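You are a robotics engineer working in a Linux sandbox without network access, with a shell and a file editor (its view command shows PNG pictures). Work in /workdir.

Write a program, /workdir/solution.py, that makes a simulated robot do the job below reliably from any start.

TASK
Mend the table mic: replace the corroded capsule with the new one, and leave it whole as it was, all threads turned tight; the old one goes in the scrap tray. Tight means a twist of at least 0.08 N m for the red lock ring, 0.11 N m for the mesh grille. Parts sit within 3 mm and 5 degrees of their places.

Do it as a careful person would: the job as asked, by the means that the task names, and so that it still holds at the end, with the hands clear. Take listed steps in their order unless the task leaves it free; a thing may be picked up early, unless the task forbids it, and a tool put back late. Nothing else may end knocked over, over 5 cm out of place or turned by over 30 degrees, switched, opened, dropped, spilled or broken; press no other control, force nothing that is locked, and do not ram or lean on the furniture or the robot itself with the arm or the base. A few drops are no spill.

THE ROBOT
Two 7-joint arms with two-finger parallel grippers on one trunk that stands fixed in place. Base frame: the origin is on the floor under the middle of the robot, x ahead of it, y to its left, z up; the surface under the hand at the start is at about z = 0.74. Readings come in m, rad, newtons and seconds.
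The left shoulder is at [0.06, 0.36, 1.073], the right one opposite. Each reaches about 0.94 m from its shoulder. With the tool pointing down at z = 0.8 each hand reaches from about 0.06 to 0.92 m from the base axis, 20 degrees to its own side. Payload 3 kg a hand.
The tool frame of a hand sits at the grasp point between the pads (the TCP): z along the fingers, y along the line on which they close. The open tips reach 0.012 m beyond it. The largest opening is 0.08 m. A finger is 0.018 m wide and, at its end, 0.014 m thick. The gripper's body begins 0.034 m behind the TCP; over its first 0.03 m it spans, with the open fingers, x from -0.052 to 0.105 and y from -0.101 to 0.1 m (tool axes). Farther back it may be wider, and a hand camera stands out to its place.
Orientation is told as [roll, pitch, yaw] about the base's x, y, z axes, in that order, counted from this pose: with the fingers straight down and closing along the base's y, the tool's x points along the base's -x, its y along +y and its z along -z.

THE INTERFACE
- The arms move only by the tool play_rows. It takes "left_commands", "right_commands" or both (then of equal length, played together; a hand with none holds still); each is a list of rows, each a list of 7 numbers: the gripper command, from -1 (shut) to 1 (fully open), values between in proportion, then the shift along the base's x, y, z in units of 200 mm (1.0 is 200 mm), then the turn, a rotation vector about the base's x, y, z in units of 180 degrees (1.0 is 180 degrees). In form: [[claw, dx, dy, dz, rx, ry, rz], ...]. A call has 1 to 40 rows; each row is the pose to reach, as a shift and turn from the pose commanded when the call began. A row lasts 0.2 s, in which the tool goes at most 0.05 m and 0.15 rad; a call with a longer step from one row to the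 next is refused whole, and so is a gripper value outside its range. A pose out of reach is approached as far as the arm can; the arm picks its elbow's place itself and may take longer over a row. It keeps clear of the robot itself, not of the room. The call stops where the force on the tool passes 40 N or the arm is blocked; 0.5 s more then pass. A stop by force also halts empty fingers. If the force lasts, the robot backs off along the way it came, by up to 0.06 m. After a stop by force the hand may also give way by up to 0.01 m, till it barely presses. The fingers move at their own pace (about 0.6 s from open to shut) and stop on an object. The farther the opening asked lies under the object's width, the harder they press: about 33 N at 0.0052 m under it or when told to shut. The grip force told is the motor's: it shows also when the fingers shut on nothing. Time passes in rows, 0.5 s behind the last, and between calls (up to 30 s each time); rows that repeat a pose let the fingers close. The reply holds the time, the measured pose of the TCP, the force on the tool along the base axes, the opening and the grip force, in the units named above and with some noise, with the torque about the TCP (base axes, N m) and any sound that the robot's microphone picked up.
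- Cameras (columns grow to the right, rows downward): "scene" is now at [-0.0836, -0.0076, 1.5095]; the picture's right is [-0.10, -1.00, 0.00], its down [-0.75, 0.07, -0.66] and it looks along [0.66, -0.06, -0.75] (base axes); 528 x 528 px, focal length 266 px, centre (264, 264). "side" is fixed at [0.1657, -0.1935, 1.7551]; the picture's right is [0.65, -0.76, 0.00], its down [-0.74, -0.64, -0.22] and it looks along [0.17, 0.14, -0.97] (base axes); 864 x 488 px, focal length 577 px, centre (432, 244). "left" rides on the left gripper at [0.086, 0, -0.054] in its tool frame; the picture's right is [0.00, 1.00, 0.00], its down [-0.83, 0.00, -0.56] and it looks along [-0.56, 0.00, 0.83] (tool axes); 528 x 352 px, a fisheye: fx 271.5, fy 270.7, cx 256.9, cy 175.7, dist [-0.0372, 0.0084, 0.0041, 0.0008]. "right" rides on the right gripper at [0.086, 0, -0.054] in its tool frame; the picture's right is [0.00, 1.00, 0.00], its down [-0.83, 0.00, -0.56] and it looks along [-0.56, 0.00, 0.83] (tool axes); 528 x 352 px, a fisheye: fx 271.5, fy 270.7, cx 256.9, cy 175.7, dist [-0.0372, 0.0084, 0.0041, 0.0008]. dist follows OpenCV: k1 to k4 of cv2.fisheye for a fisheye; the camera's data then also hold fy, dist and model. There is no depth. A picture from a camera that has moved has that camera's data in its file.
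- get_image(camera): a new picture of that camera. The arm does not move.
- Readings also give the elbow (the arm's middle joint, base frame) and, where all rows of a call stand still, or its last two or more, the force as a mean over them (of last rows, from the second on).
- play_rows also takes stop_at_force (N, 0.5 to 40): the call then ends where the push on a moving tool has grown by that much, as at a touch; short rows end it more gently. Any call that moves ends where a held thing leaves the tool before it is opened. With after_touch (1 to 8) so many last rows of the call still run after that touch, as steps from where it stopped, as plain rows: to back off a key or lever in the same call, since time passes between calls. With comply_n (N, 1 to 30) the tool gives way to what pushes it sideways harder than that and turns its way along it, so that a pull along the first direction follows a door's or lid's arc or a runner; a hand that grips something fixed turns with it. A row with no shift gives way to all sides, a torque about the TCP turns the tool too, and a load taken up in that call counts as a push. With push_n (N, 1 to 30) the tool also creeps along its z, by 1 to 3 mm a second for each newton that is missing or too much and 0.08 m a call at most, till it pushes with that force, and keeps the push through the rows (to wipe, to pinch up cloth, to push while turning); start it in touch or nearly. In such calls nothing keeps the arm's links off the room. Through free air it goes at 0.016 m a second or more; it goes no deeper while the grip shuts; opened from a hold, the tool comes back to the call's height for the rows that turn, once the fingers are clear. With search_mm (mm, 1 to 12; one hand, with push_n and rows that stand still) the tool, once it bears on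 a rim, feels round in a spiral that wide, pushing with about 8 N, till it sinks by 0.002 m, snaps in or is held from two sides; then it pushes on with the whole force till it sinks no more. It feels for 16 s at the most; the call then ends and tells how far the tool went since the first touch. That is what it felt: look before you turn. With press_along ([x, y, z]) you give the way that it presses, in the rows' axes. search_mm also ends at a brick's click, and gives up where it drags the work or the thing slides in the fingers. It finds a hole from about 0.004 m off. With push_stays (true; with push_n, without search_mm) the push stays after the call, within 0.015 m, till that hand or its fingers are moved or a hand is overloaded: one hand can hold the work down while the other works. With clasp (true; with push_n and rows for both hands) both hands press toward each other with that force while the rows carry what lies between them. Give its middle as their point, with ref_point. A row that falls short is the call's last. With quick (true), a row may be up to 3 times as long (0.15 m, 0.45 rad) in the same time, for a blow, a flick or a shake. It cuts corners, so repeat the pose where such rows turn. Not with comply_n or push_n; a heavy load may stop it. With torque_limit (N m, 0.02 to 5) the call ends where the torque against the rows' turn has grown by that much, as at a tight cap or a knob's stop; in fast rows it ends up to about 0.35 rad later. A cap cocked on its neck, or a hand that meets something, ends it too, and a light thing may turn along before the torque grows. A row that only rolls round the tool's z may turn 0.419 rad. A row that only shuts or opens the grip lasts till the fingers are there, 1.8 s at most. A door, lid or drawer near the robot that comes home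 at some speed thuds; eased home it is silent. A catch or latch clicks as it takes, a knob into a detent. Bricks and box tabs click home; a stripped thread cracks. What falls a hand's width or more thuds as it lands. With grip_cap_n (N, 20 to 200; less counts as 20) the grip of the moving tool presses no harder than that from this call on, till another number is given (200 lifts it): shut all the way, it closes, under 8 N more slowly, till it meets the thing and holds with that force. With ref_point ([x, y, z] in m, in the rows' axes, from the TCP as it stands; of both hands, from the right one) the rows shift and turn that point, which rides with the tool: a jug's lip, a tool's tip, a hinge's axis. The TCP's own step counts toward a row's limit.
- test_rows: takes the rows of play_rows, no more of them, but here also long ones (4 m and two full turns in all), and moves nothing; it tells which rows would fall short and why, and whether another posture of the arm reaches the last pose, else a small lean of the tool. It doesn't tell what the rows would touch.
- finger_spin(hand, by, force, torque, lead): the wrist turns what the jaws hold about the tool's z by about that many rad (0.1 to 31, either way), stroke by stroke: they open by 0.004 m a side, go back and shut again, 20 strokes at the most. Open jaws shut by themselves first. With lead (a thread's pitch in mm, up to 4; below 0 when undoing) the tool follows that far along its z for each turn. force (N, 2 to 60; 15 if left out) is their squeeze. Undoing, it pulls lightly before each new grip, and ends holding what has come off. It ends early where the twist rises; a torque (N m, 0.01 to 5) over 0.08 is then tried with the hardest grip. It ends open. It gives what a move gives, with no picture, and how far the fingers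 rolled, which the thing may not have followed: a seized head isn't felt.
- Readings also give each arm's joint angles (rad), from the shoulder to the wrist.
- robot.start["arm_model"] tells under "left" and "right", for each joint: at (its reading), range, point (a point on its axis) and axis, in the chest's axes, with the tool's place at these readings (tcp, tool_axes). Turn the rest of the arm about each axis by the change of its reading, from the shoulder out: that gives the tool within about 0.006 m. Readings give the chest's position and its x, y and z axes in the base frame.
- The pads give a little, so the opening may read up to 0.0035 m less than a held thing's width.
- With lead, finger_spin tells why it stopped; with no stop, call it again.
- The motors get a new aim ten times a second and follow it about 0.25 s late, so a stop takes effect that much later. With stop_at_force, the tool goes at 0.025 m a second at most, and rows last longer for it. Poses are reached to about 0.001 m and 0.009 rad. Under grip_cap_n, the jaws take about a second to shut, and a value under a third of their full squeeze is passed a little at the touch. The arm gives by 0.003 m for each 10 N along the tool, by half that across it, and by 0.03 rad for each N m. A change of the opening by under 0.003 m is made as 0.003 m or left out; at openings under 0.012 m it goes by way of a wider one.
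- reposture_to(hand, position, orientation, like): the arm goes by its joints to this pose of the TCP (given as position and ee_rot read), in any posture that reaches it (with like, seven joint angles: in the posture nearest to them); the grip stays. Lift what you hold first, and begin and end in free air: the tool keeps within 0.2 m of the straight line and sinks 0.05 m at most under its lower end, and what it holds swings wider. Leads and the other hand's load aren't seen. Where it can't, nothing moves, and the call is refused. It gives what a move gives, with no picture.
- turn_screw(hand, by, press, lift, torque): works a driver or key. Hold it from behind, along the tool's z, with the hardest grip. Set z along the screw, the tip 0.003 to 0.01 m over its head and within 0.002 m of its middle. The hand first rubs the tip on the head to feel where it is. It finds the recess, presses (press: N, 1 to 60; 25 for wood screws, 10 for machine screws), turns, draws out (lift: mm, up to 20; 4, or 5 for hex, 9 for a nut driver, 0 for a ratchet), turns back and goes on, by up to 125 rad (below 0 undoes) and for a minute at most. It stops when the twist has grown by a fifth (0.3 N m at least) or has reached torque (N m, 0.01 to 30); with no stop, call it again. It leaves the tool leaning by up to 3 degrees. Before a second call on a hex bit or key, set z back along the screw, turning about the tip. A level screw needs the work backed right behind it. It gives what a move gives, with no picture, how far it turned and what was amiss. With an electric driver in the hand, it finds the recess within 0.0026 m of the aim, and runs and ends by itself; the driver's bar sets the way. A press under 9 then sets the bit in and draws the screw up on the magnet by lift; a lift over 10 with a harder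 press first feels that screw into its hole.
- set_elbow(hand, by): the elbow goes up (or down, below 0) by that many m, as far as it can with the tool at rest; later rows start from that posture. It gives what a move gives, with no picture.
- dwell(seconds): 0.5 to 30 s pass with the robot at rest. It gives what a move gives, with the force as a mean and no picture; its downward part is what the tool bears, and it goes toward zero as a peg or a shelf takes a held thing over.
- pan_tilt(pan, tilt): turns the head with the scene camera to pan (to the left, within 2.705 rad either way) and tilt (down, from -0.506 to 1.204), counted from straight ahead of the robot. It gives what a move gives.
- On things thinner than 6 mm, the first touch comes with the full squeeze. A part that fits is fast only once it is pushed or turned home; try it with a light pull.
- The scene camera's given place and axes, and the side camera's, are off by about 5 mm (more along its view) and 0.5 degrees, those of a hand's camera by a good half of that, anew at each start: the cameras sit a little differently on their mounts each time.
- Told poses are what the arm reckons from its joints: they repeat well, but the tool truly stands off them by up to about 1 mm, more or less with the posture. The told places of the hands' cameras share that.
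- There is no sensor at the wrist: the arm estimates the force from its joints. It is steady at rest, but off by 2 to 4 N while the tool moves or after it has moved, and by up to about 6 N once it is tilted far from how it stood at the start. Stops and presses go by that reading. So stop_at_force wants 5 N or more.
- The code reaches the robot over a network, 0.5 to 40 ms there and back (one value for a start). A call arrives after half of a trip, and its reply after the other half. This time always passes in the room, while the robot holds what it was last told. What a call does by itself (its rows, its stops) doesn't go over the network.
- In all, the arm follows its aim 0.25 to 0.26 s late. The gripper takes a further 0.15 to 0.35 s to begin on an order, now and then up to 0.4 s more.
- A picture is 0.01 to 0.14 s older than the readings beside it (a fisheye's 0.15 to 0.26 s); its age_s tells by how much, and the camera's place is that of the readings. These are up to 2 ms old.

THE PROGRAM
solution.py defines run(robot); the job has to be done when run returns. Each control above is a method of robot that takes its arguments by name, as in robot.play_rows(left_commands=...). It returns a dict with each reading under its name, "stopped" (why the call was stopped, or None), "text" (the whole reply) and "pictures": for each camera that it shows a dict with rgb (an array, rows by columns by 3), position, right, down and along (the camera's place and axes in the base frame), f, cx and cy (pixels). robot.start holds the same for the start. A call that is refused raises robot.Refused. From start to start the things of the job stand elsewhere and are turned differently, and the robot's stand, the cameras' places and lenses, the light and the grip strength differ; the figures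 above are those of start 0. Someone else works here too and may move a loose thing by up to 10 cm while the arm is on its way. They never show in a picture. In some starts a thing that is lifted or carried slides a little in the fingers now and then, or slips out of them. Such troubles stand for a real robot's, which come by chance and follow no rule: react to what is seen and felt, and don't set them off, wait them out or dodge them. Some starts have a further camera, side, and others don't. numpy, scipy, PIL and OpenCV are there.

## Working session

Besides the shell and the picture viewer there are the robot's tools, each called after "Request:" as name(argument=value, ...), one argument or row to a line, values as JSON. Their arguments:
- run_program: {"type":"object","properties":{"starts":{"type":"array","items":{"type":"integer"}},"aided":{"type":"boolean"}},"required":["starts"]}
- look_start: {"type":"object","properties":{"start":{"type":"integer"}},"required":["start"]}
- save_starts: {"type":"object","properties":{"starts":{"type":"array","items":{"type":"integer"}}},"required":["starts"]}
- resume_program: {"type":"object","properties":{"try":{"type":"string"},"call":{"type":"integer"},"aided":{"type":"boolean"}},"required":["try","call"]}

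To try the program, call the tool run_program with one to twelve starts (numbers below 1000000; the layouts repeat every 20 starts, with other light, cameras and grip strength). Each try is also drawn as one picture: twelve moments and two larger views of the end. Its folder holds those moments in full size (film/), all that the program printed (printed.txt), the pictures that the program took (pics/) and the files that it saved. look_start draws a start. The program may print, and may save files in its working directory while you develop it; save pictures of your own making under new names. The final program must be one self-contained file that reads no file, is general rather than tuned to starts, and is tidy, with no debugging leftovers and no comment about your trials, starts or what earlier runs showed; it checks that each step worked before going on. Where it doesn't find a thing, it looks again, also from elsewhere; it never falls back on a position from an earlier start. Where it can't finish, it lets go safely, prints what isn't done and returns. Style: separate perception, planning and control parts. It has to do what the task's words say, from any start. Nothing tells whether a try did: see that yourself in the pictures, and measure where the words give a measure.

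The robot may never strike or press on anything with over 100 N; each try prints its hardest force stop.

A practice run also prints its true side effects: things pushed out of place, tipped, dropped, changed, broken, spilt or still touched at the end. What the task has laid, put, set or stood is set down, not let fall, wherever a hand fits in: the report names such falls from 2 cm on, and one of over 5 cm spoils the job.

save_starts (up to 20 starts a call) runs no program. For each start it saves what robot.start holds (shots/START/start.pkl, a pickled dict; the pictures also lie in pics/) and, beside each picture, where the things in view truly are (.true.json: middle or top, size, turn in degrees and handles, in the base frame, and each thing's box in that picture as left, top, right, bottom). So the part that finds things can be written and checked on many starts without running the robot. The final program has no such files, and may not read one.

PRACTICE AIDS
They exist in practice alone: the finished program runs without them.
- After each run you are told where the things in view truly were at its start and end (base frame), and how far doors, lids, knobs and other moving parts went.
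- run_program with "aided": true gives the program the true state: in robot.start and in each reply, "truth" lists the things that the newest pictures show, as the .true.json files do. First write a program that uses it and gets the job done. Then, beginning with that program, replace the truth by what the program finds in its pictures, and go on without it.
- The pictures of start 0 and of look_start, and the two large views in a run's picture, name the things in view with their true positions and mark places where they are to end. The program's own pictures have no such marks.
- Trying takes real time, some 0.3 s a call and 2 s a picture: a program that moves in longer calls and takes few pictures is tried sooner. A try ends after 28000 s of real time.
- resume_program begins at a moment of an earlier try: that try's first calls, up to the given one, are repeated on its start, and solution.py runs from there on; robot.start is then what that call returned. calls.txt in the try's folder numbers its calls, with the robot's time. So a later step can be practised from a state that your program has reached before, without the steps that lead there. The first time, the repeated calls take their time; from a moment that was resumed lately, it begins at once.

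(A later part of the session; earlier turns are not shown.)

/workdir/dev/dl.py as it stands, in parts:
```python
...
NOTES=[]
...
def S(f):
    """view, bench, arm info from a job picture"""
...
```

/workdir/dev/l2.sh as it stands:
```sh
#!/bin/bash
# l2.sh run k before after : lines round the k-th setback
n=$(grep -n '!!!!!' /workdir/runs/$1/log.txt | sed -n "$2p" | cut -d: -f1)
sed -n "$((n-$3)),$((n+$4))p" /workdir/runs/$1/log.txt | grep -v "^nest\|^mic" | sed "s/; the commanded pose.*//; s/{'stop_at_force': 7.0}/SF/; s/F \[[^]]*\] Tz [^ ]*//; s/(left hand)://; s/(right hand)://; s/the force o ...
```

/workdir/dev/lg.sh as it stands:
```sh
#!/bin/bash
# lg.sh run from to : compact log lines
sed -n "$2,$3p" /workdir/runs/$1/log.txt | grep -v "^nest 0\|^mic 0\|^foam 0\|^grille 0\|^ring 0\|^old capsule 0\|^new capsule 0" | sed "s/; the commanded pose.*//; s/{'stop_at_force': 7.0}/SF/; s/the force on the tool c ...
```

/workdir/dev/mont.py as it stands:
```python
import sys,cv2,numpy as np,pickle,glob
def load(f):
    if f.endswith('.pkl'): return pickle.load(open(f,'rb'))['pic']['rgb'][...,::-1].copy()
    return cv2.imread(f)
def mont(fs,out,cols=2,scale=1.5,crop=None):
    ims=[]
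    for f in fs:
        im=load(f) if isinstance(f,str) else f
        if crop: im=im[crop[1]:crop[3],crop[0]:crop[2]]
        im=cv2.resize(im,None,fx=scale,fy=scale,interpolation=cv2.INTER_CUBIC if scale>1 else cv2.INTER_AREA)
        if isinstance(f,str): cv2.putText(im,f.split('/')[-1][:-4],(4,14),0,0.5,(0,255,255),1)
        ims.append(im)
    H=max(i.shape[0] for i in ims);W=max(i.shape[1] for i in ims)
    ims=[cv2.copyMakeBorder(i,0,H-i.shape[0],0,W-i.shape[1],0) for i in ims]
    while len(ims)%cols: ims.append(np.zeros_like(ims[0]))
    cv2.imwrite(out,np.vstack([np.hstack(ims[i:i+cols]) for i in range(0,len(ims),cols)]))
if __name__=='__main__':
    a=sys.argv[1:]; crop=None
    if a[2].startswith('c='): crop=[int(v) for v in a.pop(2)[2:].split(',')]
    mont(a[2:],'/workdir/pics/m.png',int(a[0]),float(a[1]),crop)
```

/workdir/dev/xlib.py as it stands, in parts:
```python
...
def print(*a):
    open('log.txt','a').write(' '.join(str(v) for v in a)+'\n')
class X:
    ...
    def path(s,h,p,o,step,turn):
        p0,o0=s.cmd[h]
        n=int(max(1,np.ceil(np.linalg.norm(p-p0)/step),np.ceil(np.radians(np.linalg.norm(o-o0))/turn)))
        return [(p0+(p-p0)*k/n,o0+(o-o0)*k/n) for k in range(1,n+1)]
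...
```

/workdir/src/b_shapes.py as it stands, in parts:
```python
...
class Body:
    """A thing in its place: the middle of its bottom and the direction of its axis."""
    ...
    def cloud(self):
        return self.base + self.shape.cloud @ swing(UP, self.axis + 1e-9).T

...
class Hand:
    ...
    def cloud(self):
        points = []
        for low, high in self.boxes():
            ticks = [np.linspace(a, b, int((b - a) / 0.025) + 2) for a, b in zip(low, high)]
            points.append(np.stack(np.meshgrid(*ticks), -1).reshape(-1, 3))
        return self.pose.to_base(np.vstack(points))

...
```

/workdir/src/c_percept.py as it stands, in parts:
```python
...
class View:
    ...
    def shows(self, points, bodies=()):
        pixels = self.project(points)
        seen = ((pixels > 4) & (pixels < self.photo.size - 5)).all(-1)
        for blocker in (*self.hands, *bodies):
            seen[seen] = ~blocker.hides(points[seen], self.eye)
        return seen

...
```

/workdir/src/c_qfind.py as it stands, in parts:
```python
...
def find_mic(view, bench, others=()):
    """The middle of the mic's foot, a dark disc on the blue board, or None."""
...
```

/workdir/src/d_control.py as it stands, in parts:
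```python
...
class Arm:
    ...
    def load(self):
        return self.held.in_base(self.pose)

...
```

```bash
cd /workdir; cat > /tmp/a.py <<'EOF'
import pickle,glob,numpy as np,sys
np.set_printoptions(suppress=True,precision=2,linewidth=200)
for f in sorted(glob.glob(f'/workdir/runs/{sys.argv[1]}/x*left.pkl'))[int(sys.argv[2]):int(sys.argv[3])]:
    r=pickle.load(open(f,'rb'))['reply']; print(f[-13:-9],np.array(r['left_position']),np.degrees(r['left_ee_rot'][::-1]).round(),np.array(r['left_joint angles']),np.array(r['left_elbow']))
s=pickle.load(open('/workdir/shots/0/start.pkl','rb')); print(np.array(s['arm_model']['left']['range']).T)
EOF
python3 /tmp/a.py 024_start178 5 21; echo; python3 /tmp/a.py 024_start160 6 16;  grep -n '=====\|!!!!!\|INJ' runs/024_start178/log.txt | head -14
```

```text
x012 [ 0.39 -0.09  0.95] [149. -25.   0.] [ 0.56  0.42  0.37  1.81  0.01  1.34 -2.77] [0.21 0.23 1.33]
x013 [ 0.43 -0.19  0.94] [-0. 20.  0.] [ 0.98  0.62 -0.1   1.5   0.34  1.28  0.75] [0.21 0.16 1.28]
x014 [ 0.32 -0.05  0.95] [114.   0.   0.] [ 0.69 -0.01  0.31  2.43  0.01  0.72 -3.3 ] [0.1  0.29 1.39]
x015 [ 0.32 -0.05  0.9 ] [34.  0.  0.] [ 1.14  0.1  -0.14  2.46  0.02  0.58  1.58] [0.12 0.26 1.38]
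x016 [ 0.28 -0.04  0.94] [  0. -20.  -0.] [ 0.98 -0.09  0.14  2.58 -0.57  0.57  1.59] [0.08 0.31 1.4 ]
x017 [ 0.34 -0.02  0.94] [-126.  -20.   -0.] [ 1.57 -0.07 -0.71  2.51  0.51  0.66 -1.75] [0.11 0.32 1.39]
x018 [0.42 0.08 0.96] [ 0. 20.  0.] [ 1.14  0.05 -0.56  2.28  0.24  1.13  0.45] [0.14 0.3  1.39]
x019 [0.45 0.09 0.93] [ 0. 20.  0.] [ 1.2   0.2  -0.66  2.23  0.33  1.09  0.33] [0.15 0.26 1.37]
x020 [ 0.32 -0.05  0.94] [-0. -0. -0.] [ 1.45  0.01 -0.45  2.45  0.01  0.68  0.99] [0.1  0.29 1.39]
x021 [ 0.32 -0.05  0.89] [ 0. -0. -0.] [ 1.43  0.13 -0.42  2.46  0.09  0.56  0.94] [0.11 0.25 1.38]
x022 [0.38 0.24 0.92] [0. 0. 0.] [ 1.02 -0.45 -0.76  2.87 -0.5   0.68  0.72] [0.06 0.46 1.38]
x023 [0.38 0.24 0.82] [0. 0. 0.] [ 1.36  0.04 -0.96  2.9   0.14  0.23  0.27] [0.14 0.31 1.39]
x024 [ 0.32 -0.05  0.93] [114.  -0.  -0.] [ 2.64 -0.68 -1.63  2.38 -0.88  0.95 -2.68] [0.28 0.38 1.32]
x025 [ 0.32 -0.04  0.93] [114.  -0.  -0.] [ 2.66 -1.42 -1.47  2.33 -1.39  1.55 -2.44] [0.37 0.43 1.13]
x026 [ 0.32 -0.05  0.93] [114.  -0.   0.] [ 2.66 -1.42 -1.47  2.33 -1.38  1.54 -2.45] [0.37 0.43 1.13]
x027 [ 0.32 -0.05  0.93] [114.   0.   0.] [ 2.66 -1.43 -1.47  2.33 -1.39  1.55 -2.45] [0.37 0.43 1.13]
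[[-2.86 -1.73 -2.86  0.1  -2.86 -0.58 -3.65]
 [ 2.86  1.73  2.86  3.04  2.86  3.12  2.08]]

x014 [ 0.32 -0.15  0.95] [108.  -0.  -0.] [ 0.64  0.24  0.47  2.12 -0.15  0.81 -3.2 ] [0.16 0.24 1.36]
x015 [ 0.32 -0.15  0.9 ] [29.  0.  0.] [ 1.38  0.32 -0.29  2.15  0.14  0.7   1.49] [0.12 0.19 1.35]
x016 [0.44 0.01 0.96] [30.  0.  0.] [ 1.17  0.05 -0.42  2.32  0.03  0.78  1.25] [0.13 0.29 1.38]
x017 [0.43 0.01 0.85] [30. -0.  0.] [ 1.17  0.29 -0.4   2.36  0.22  0.52  1.11] [0.15 0.22 1.35]
x018 [ 0.32 -0.15  0.94] [ 0.  0. -0.] [ 1.31  0.24 -0.22  2.14  0.08  0.78  1.04] [0.12 0.22 1.36]
x019 [ 0.32 -0.15  0.89] [ 0.  0. -0.] [ 1.34  0.33 -0.25  2.15  0.13  0.68  1.  ] [0.12 0.19 1.35]
x020 [0.38 0.17 0.92] [0. 0. 0.] [ 1.02 -0.28 -0.52  2.79 -0.24  0.61  0.72] [0.09 0.4  1.4 ]
x021 [0.38 0.17 0.84] [ 0. -0. -0.] [ 1.19  0.03 -0.63  2.81  0.06  0.3   0.5 ] [0.13 0.31 1.39]
x022 [ 0.32 -0.15  0.93] [108.  -0.   0.] [ 0.81  0.27  0.29  2.14 -0.1   0.76 -3.23] [0.15 0.23 1.36]
x023 [ 0.32 -0.14  0.88] [29. -0.  0.] [ 1.68  0.42 -0.59  2.14  0.36  0.68  1.35] [0.08 0.16 1.33]
[[-2.86 -1.73 -2.86  0.1  -2.86 -0.58 -3.65]
 [ 2.86  1.73  2.86  3.04  2.86  3.12  2.08]]
1:===== find_bench []
2:===== calibrate ['right']
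29:===== calibrate ['left']
51:===== search ['new capsule']
57:===== take_off ['grille']
84:INJECT grille [0.433 0.084 0.958]
86:!!!!! the grille slipped out of the fingers
91:===== search ['grille']
119:===== take_off ['foam']
155:===== take_off ['ring']
170:!!!!! the left hand fell short of a pose
175:===== take_off ['ring']
188:!!!!! the left hand fell short of a pose
193:===== take_off ['ring']
```

```bash
cd /workdir; cat > /tmp/a.py <<'EOF'
import pickle,glob,numpy as np,sys
np.set_printoptions(suppress=True,precision=2,linewidth=200)
H={'left':[],'right':[]}
for run in sorted(glob.glob('/workdir/runs/021_*')+glob.glob('/workdir/runs/024_*')):
    J={'left':[],'right':[]}
    for f in sorted(glob.glob(run+'/x*t.pkl')):
        r=pickle.load(open(f,'rb'))['reply']
        for s in J:
            J[s].append(r[s+'_joint angles'])
            if abs(abs(r[s+'_position'][1])-0.51)<0.01 and abs(r[s+'_position'][2]-1.093)<0.01: H[s].append(tuple(np.round(r[s+'_joint angles'],2)))
    print(run[-12:],*[f"{s} j1 {np.array(J[s])[:,0].min():.1f}..{np.array(J[s])[:,0].max():.1f} j3 {np.array(J[s])[:,2].min():.1f}..{np.array(J[s])[:,2].max():.1f}" for s in J])
for s in H:
    h=np.array(sorted(set(H[s]))); print(s); print(h[::len(h)//5])
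EOF
python3 /tmp/a.py
```

```text
021_start142 left j1 -1.2..2.7 j3 -2.5..2.0 right j1 -0.6..0.8 j3 -0.6..0.7
021_start144 left j1 0.1..2.7 j3 -1.9..0.7 right j1 -0.9..0.4 j3 -0.0..1.0
021_start145 left j1 -0.2..1.0 j3 -0.6..1.0 right j1 -0.8..0.6 j3 -0.2..0.4
021_start147 left j1 -2.1..2.6 j3 -1.8..2.4 right j1 -1.8..0.9 j3 -0.5..2.0
021_start148 left j1 -1.7..2.6 j3 -2.5..2.5 right j1 -0.7..0.9 j3 -0.4..0.5
021_start150 left j1 -0.2..2.5 j3 -2.1..0.5 right j1 -0.6..0.7 j3 0.0..0.9
021_start151 left j1 -0.2..1.6 j3 -0.9..0.7 right j1 -0.7..0.6 j3 0.2..0.5
021_start152 left j1 -0.0..2.4 j3 -1.8..0.6 right j1 -1.4..0.4 j3 0.2..0.9
021_start153 left j1 -2.2..1.7 j3 -1.1..2.5 right j1 -0.5..0.9 j3 -0.6..0.5
021_start154 left j1 0.1..2.7 j3 -2.0..0.7 right j1 -0.2..1.4 j3 -1.5..0.5
021_start156 left j1 -0.5..0.9 j3 -0.3..1.2 right j1 -0.4..0.7 j3 -0.1..0.5
021_start157 left j1 -2.3..1.9 j3 -1.1..2.5 right j1 -0.4..0.8 j3 -0.7..0.7
024_start160 left j1 -1.4..1.9 j3 -1.1..2.2 right j1 -0.8..1.0 j3 -0.4..0.5
024_start161 left j1 -0.8..1.0 j3 -0.5..1.1 right j1 -0.5..0.5 j3 0.1..0.4
024_start163 left j1 -0.1..2.9 j3 -2.1..0.5 right j1 -0.4..0.8 j3 -0.0..0.4
024_start165 left j1 -2.5..1.3 j3 -0.7..2.5 right j1 -0.8..0.6 j3 -0.1..0.4
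024_start169 left j1 -2.1..1.6 j3 -1.3..2.4 right j1 -2.5..0.6 j3 -0.2..2.3
024_start172 left j1 -1.9..1.0 j3 -0.4..2.5 right j1 -1.4..0.4 j3 0.2..0.9
024_start175 left j1 -0.1..-0.1 j3 -0.2..-0.2 right j1 -1.7..0.9 j3 -0.0..2.5
024_start178 left j1 -0.1..2.7 j3 -1.6..0.5 right j1 -0.3..0.9 j3 -0.1..0.5
left
[[-2.48  0.85  2.26  2.48 -0.64  1.34  0.15]
 [-0.83 -0.54  0.39  2.51  0.22  1.15 -0.58]
 [-0.12 -0.53 -0.25  2.52 -0.14  1.14 -0.27]
 [ 0.08 -0.55 -0.42  2.51 -0.24  1.16 -0.19]
 [ 0.47 -0.71 -0.74  2.49 -0.48  1.25  0.01]
 [ 2.05  0.63 -2.53  2.51  0.37  1.2  -0.71]]
right
[[-2.53  0.79  2.3   2.48 -0.58  1.31  0.11]
 [-1.3  -0.73  0.77  2.49  0.51  1.26 -0.83]
 [-0.71 -0.52  0.29  2.51  0.15  1.14 -0.53]
 [-0.61 -0.51  0.2   2.52  0.1   1.14 -0.48]
 [-0.38 -0.51 -0.01  2.52 -0.    1.13 -0.39]
 [ 0.05 -0.55 -0.4   2.51 -0.22  1.15 -0.2 ]]
```

```bash
cd /workdir; python3 - <<'EOF'
import json,glob
seen={}
for f in glob.glob('shots/0/pics/*.true.json')+glob.glob('shots/5/pics/*.true.json'):
    d=json.load(open(f)); d=d if isinstance(d,list) else d.get('things',d)
    for t in d:
        seen.setdefault((f.split('/')[1],t['name']),(t.get('centre') or t.get('top'),t.get('size')))
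for k,v in seen.items(): print(k,v)
EOF
ls shots/0/pics; grep -n 'joint' -c runs/024_start175/log.txt; python3 - <<'EOF'
import sys; sys.path.insert(0,'/workdir/dev')
from dl import *
for k in range(2,7):
    v,B=S('024_start175/x%03d'%k); m=find_mic(v,B); print(k,m,NOTES[-1], v.shows(Body('mic',B.mic).cloud()).mean())
EOF
```

```text
('0', 'new capsule') ([0.346, -0.232, 0.76], [0.023, 0.023, 0.036])
('0', 'mesh grille') ([0.32, -0.145, 0.868], [0.044, 0.044, 0.068])
('0', 'scrap tray') ([0.475, 0.185, 0.753], [0.088, 0.068])
('0', 'microphone leaflet') ([0.675, -0.025, 0.873], [0.42, 0.193, 0.265])
('0', 'table mic') ([0.32, -0.145, 0.8], [0.11, 0.11, 0.103])
('0', 'blue project board') ([0.38, -0.025, 0.75], [0.58, 0.31, 0.02])
('5', 'new capsule') ([0.483, -0.285, 0.76], [0.023, 0.023, 0.036])
('5', 'mesh grille') ([0.42, -0.145, 0.868], [0.044, 0.044, 0.068])
('5', 'scrap tray') ([0.575, 0.185, 0.753], [0.088, 0.068])
('5', 'microphone leaflet') ([0.775, -0.025, 0.873], [0.42, 0.193, 0.265])
('5', 'blue project board') ([0.48, -0.025, 0.75], [0.58, 0.31, 0.02])
('5', 'table mic') ([0.42, -0.145, 0.8], [0.11, 0.11, 0.103])
('5', 'cooler swing button') ([0.777, -0.669, 0.76], None)
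000_left.json
000_left.png
000_left.true.json
000_right.json
000_right.png
000_right.true.json
000_scene.json
000_scene.png
000_scene.true.json
000_side.json
000_side.png
000_side.true.json
0
2 [ 0.32 -0.05  0.75] ('mic', np.float64(0.666313183620314), np.float64(0.6835016835016835), array([ 0., -0., -0.])) 1.0
3 [ 0.32 -0.05  0.75] ('mic', np.float64(0.5996766296224942), np.float64(0.8665158371040724), array([ 0., -0., -0.])) 1.0
4 [ 0.32 -0.04  0.75] ('mic', np.float64(0.5065171338651678), np.float64(0.7941176470588235), array([-0.,  0., -0.])) 1.0
5 [ 0.32 -0.04  0.75] ('mic', np.float64(0.48964763902744024), np.float64(0.698876404494382), array([-0., -0., -0.])) 1.0
6 [ 0.31 -0.05  0.74] ('mic', np.float64(0.5215528354297407), np.float64(0.505464480874317), array([0., 0., 0.])) 1.0
```

View /workdir/runs/024_start178/film.png

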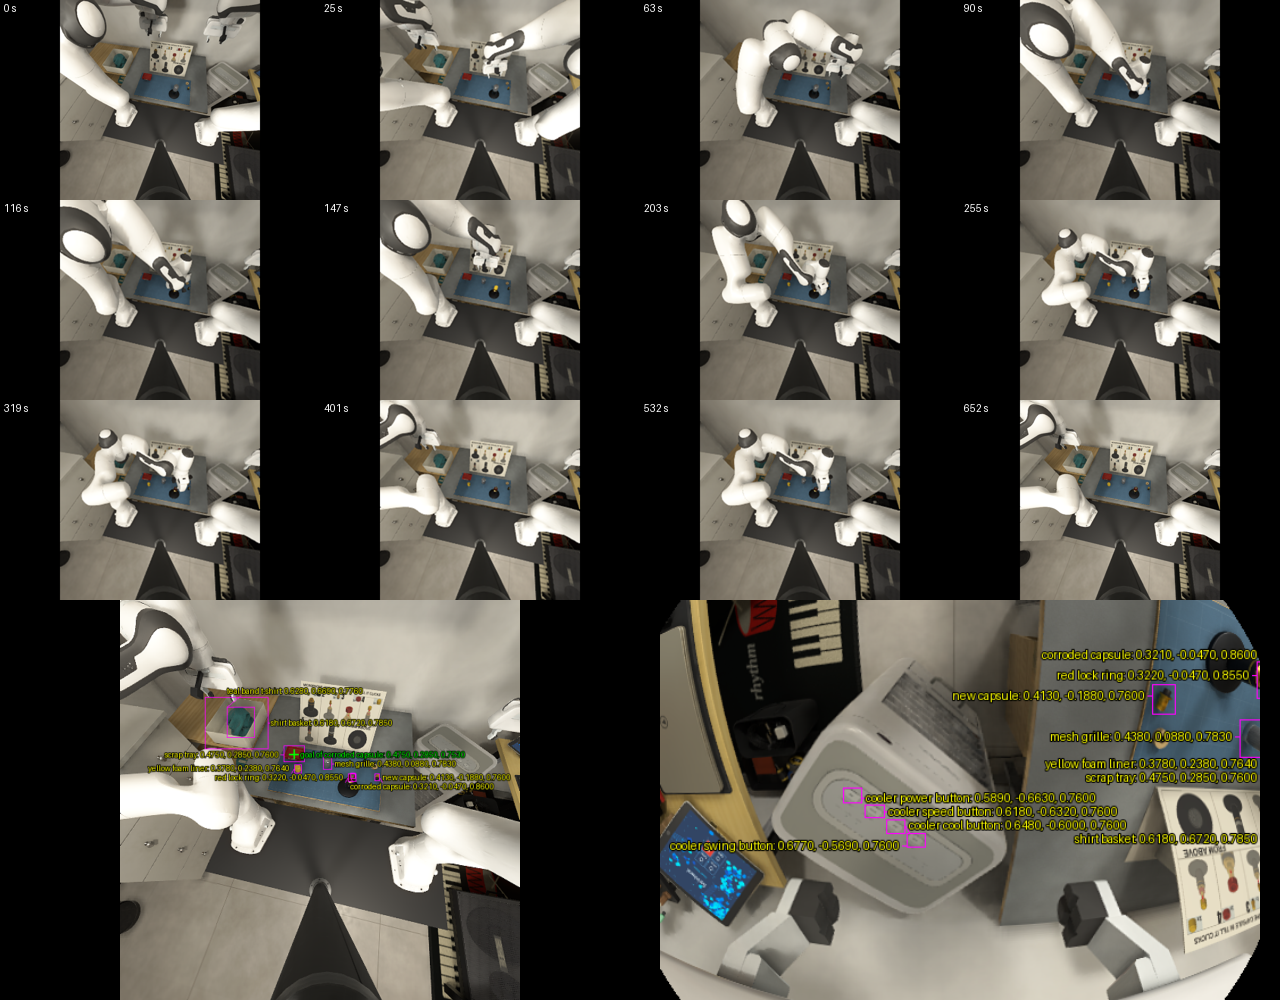

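```bash
cd /workdir; echo 169; dev/l2.sh 024_start169 3 24 24 170 | grep -v "^ring\|^foam\|^grille"; echo 165; n=$(grep -n "passed 40\|40 N" runs/024_start165/log.txt | head -1 | cut -d: -f1); dev/lg.sh 024_start165 $((n-22)) $((n+4)) 200
```

```text
169
#223 pic x038 left 
new capsule [(1.8, [1.0, -0.0, -0.1]), (1.4, [1.0, -0.1, -0.1])]
#225 369.4 l 7 [0.4259, -0.0025, 0.889] [0.0, 20.1, 0.1]  w 0.0797 g 0.1   
#226 pic x039 left 
new capsule [(1.3, [1.0, -0.0, -0.1]), (1.3, [1.0, -0.0, -0.1]), (1.4, [1.0, -0.1, -0.1])]
new capsule [(1.3, [1.0, -0.0, -0.1]), (1.4, [1.0, -0.1, -0.1])]
===== put_on ['new capsule']
#227 test_rows every row is in reach cpu 1.5
#228 375.0 l 18 [0.4222, 0.5112, 1.0939] [0.2, -0.2, 0.0]  w 0.0797 g 0.1   
#230 381.1 r 28 [0.3749, -0.0026, 0.8156] [176.8, 43.8, -0.2]  w 0.08 g 0.1   
#231 382.2 r 1 [0.3749, -0.0027, 0.8156] [176.7, 43.7, -0.2]  w 0.0376 g 0.0   
#232 pic x040 right 
old capsule [(1.2, [0.0, -0.0, 1.0]), (1.2, [0.0, 0.0, 1.0])]
new capsule [(2.2, [1.0, -0.0, -0.1]), (2.3, [1.0, -0.0, -0.1])]
new capsule [(2.2, [1.0, -0.0, -0.1]), (2.3, [1.0, -0.0, -0.1])]
#233 test_rows every row is in reach cpu 1.6
#234 384.9 r 3 [0.3751, -0.0036, 0.8155] [177.5, 44.1, -0.3]  w 0.0376 g 0.0   
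#235 387.8 r 12 [0.4131, -0.0043, 0.7759] [177.5, 44.1, -0.3]  w 0.0376 g 0.0 SF  
#236 389.8 r 1 [0.414, -0.0026, 0.7821] [177.2, 44.5, -0.8]  w 0.0 g 23.9  ['stopped in row 1  the held thing left the tool
#237 390.9 r 1 [0.414, -0.0026, 0.782] [177.2, 44.5, -0.7]  w 0.038 g 0.1   
!!!!! the fingers did not close on the new capsule
#238 392.1 r 1 [0.4139, -0.0026, 0.7821] [177.2, 44.5, -0.7]  w 0.053 g 0.0   
#240 393.4 r 4 [0.3753, -0.0018, 0.821] [177.3, 44.5, -0.8]  w 0.053 g 0.2   
#242 399.9 r 30 [0.4201, -0.5101, 1.0932] [0.2, 0.1, 0.1]  w 0.053 g 0.0   
#243 401.0 r 1 [0.4201, -0.5101, 1.0932] [0.2, 0.1, 0.1]  w 0.08 g 0.0   
===== put_on ['new capsule']
#245 407.3 r 28 [0.375, -0.0033, 0.815] [177.7, 44.1, 0.1]  w 0.08 g 0.0   
#246 408.6 r 1 [0.375, -0.0033, 0.815] [177.7, 44.1, 0.1]  w 0.038 g 0.0   
#247 pic x041 right 
      T new capsule [0.411, -0.001, 0.76] yaw 88.0 tilt 98
old capsule [(0.8, [-0.5, -0.9, -0.1]), (0.9, [-0.6, -0.8, -0.1]), (1.1, [0.0, -0.0, 1.0]), (1.1, [0.0, 0.0, 1.0])]
new capsule [(2.3, [1.0, -0.0, -0.1]), (2.3, [1.0, -0.0, -0.1]), (2.1, [1.0, -0.1, -0.1])]
new capsule [(2.3, [1.0, -0.0, -0.1]), (2.3, [1.0, -0.0, -0.1]), (2.1, [1.0, -0.1, -0.1])]
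#248 test_rows every row is in reach cpu 1.4
#249 411.2 r 3 [0.3754, -0.0, 0.8149] [177.7, 44.0, 0.1]  w 0.038 g 0.0   
#250 413.9 r 11 [0.4134, -0.0012, 0.7759] [177.7, 44.0, 0.1]  w 0.038 g 0.2 SF  
#251 415.6 r 1 [0.4154, -0.0, 0.7818] [177.4, 44.6, -0.1]  w 0.0 g 23.6  ['stopped in row 1  the held thing left the tool
#252 416.8 r 1 [0.4153, -0.0, 0.7818] [177.4, 44.5, -0.1]  w 0.038 g 0.0   
!!!!! the fingers did not close on the new capsule
#253 417.9 r 1 [0.4153, -0.0001, 0.7818] [177.4, 44.5, -0.1]  w 0.053 g 0.0   
#255 419.2 r 4 [0.3767, 0.0011, 0.8211] [177.4, 44.5, -0.2]  w 0.053 g 0.1   
#257 425.7 r 30 [0.4192, -0.5101, 1.0928] [0.2, 0.1, 0.0]  w 0.053 g 0.1   
#258 426.8 r 1 [0.4192, -0.5101, 1.0928] [0.2, 0.1, 0.0]  w 0.08 g 0.1   
===== put_on ['new capsule']
165
#59 93.4 l 15 [0.4199, -0.1454, 0.8834] [116.0, 0.0, -0.3] F [0.0, 0.3, 0.1] Tz 0.0 w 0.0576 g 0.0   
#60 95.0 l 1 [0.42, -0.1451, 0.8834] [116.5, 0.0, -0.3] F [0.25, -0.42, 0.01] Tz 0.05 w 0.0432 g 24.9   
#61 99.2 l 18 [0.4199, -0.1453, 0.8843] [44.5, 0.0, -0.3] F [-0.1, -0.1, 0.2] Tz -0.02 w 0.0432 g 25.4   
#62 103.1 l 15 [0.4195, -0.1449, 0.884] [116.0, 0.0, 0.1] F [0.5, -0.8, -0.3] Tz -0.04 w 0.0582 g 0.2   
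#63 104.7 l 1 [0.4198, -0.1449, 0.884] [116.4, 0.0, 0.1] F [-0.45, -1.74, -0.14] Tz -0.12 w 0.0429 g 24.9   
#64 108.8 l 18 [0.4202, -0.1451, 0.8851] [44.6, -0.2, 0.1] F [-0.8, -0.3, 0.3] Tz -0.02 w 0.0429 g 24.9   
#65 112.5 l 15 [0.4195, -0.1452, 0.8848] [116.2, 0.1, -0.1] F [1.2, -0.1, -0.8] Tz -0.06 w 0.0579 g 0.0   
#66 114.1 l 1 [0.4199, -0.1447, 0.8847] [116.5, 0.1, 0.0] F [0.44, 0.08, -0.3] Tz -0.02 w 0.0438 g 24.7   
#67 118.2 l 18 [0.4198, -0.1446, 0.8856] [37.2, 0.1, -0.1] F [1.3, -1.0, 0.7] Tz -0.04 w 0.0438 g 25.1   
#68 120.5 l 9 [0.4197, -0.1446, 0.8973] [37.0, 0.1, -0.2] F [0.13, 0.18, -1.35] Tz -0.06 w 0.0438 g 24.5   
#69 pic x015 left 
      T mesh grille [0.419, -0.145, 0.883] yaw -25.0 tilt 0
lifted 0.545 [0.   0.75 0.  ]
#70 122.5 l 7 [0.4192, -0.1446, 0.9594] [37.0, 0.1, -0.2] F [0.6, -0.6, -1.9] Tz 0.01 w 0.0438 g 24.7   
#72 125.1 l 9 [0.5341, 0.0085, 0.9597] [30.4, -0.3, 0.3] F [0.1, -0.66, -1.1] Tz -0.06 w 0.0438 g 24.4   
#73 pic x016 left 
      T yellow foam liner [0.42, -0.145, 0.874] yaw -90.0 tilt 0
      T red lock ring [0.42, -0.145, 0.852] yaw -90.0 tilt 0
      T mesh grille [0.534, 0.009, 0.945] yaw -31.0 tilt 0
nest [(1.8, [0.0, 0.0, 1.0]), (1.8, [0.0, 0.0, 1.0])]
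#75 126.5 l 3 [0.5341, 0.0084, 0.9594] [30.0, -0.1, 0.1] F [0.54, -1.51, -0.78] Tz -0.09 w 0.0438 g 24.7   
INJECT grille [0.535 0.007 0.869]
#76 128.8 l 12 [0.5337, 0.0093, 0.8295] [30.0, 0.0, -0.2] F [-0.1, -0.8, 0.5] Tz -0.02 w 0.0 g 19.5  ['heard: thud', 'stopped in row 9  the force on the tool passed its limit at 40 N (the readings are
!!!!! the grille slipped out of the fingers
#77 129.5 l 1 [0.5337, 0.0093, 0.8296] [30.0, 0.0, -0.1] F [0.54, -1.46, 0.44] Tz 0.07 w 0.015 g 0.1   
#79 130.8 l 4 [0.5334, 0.0087, 0.884] [30.0, -0.1, -0.2] F [0.2, 0.2, -1.0] Tz -0.18 w 0.015 g 0.0   
#81 135.3 l 20 [0.4195, 0.511, 1.0934] [0.1, -0.1, -0.1] F [-0.38, -0.45, -0.4] Tz -0.02 w 0.015 g 0.1   
```

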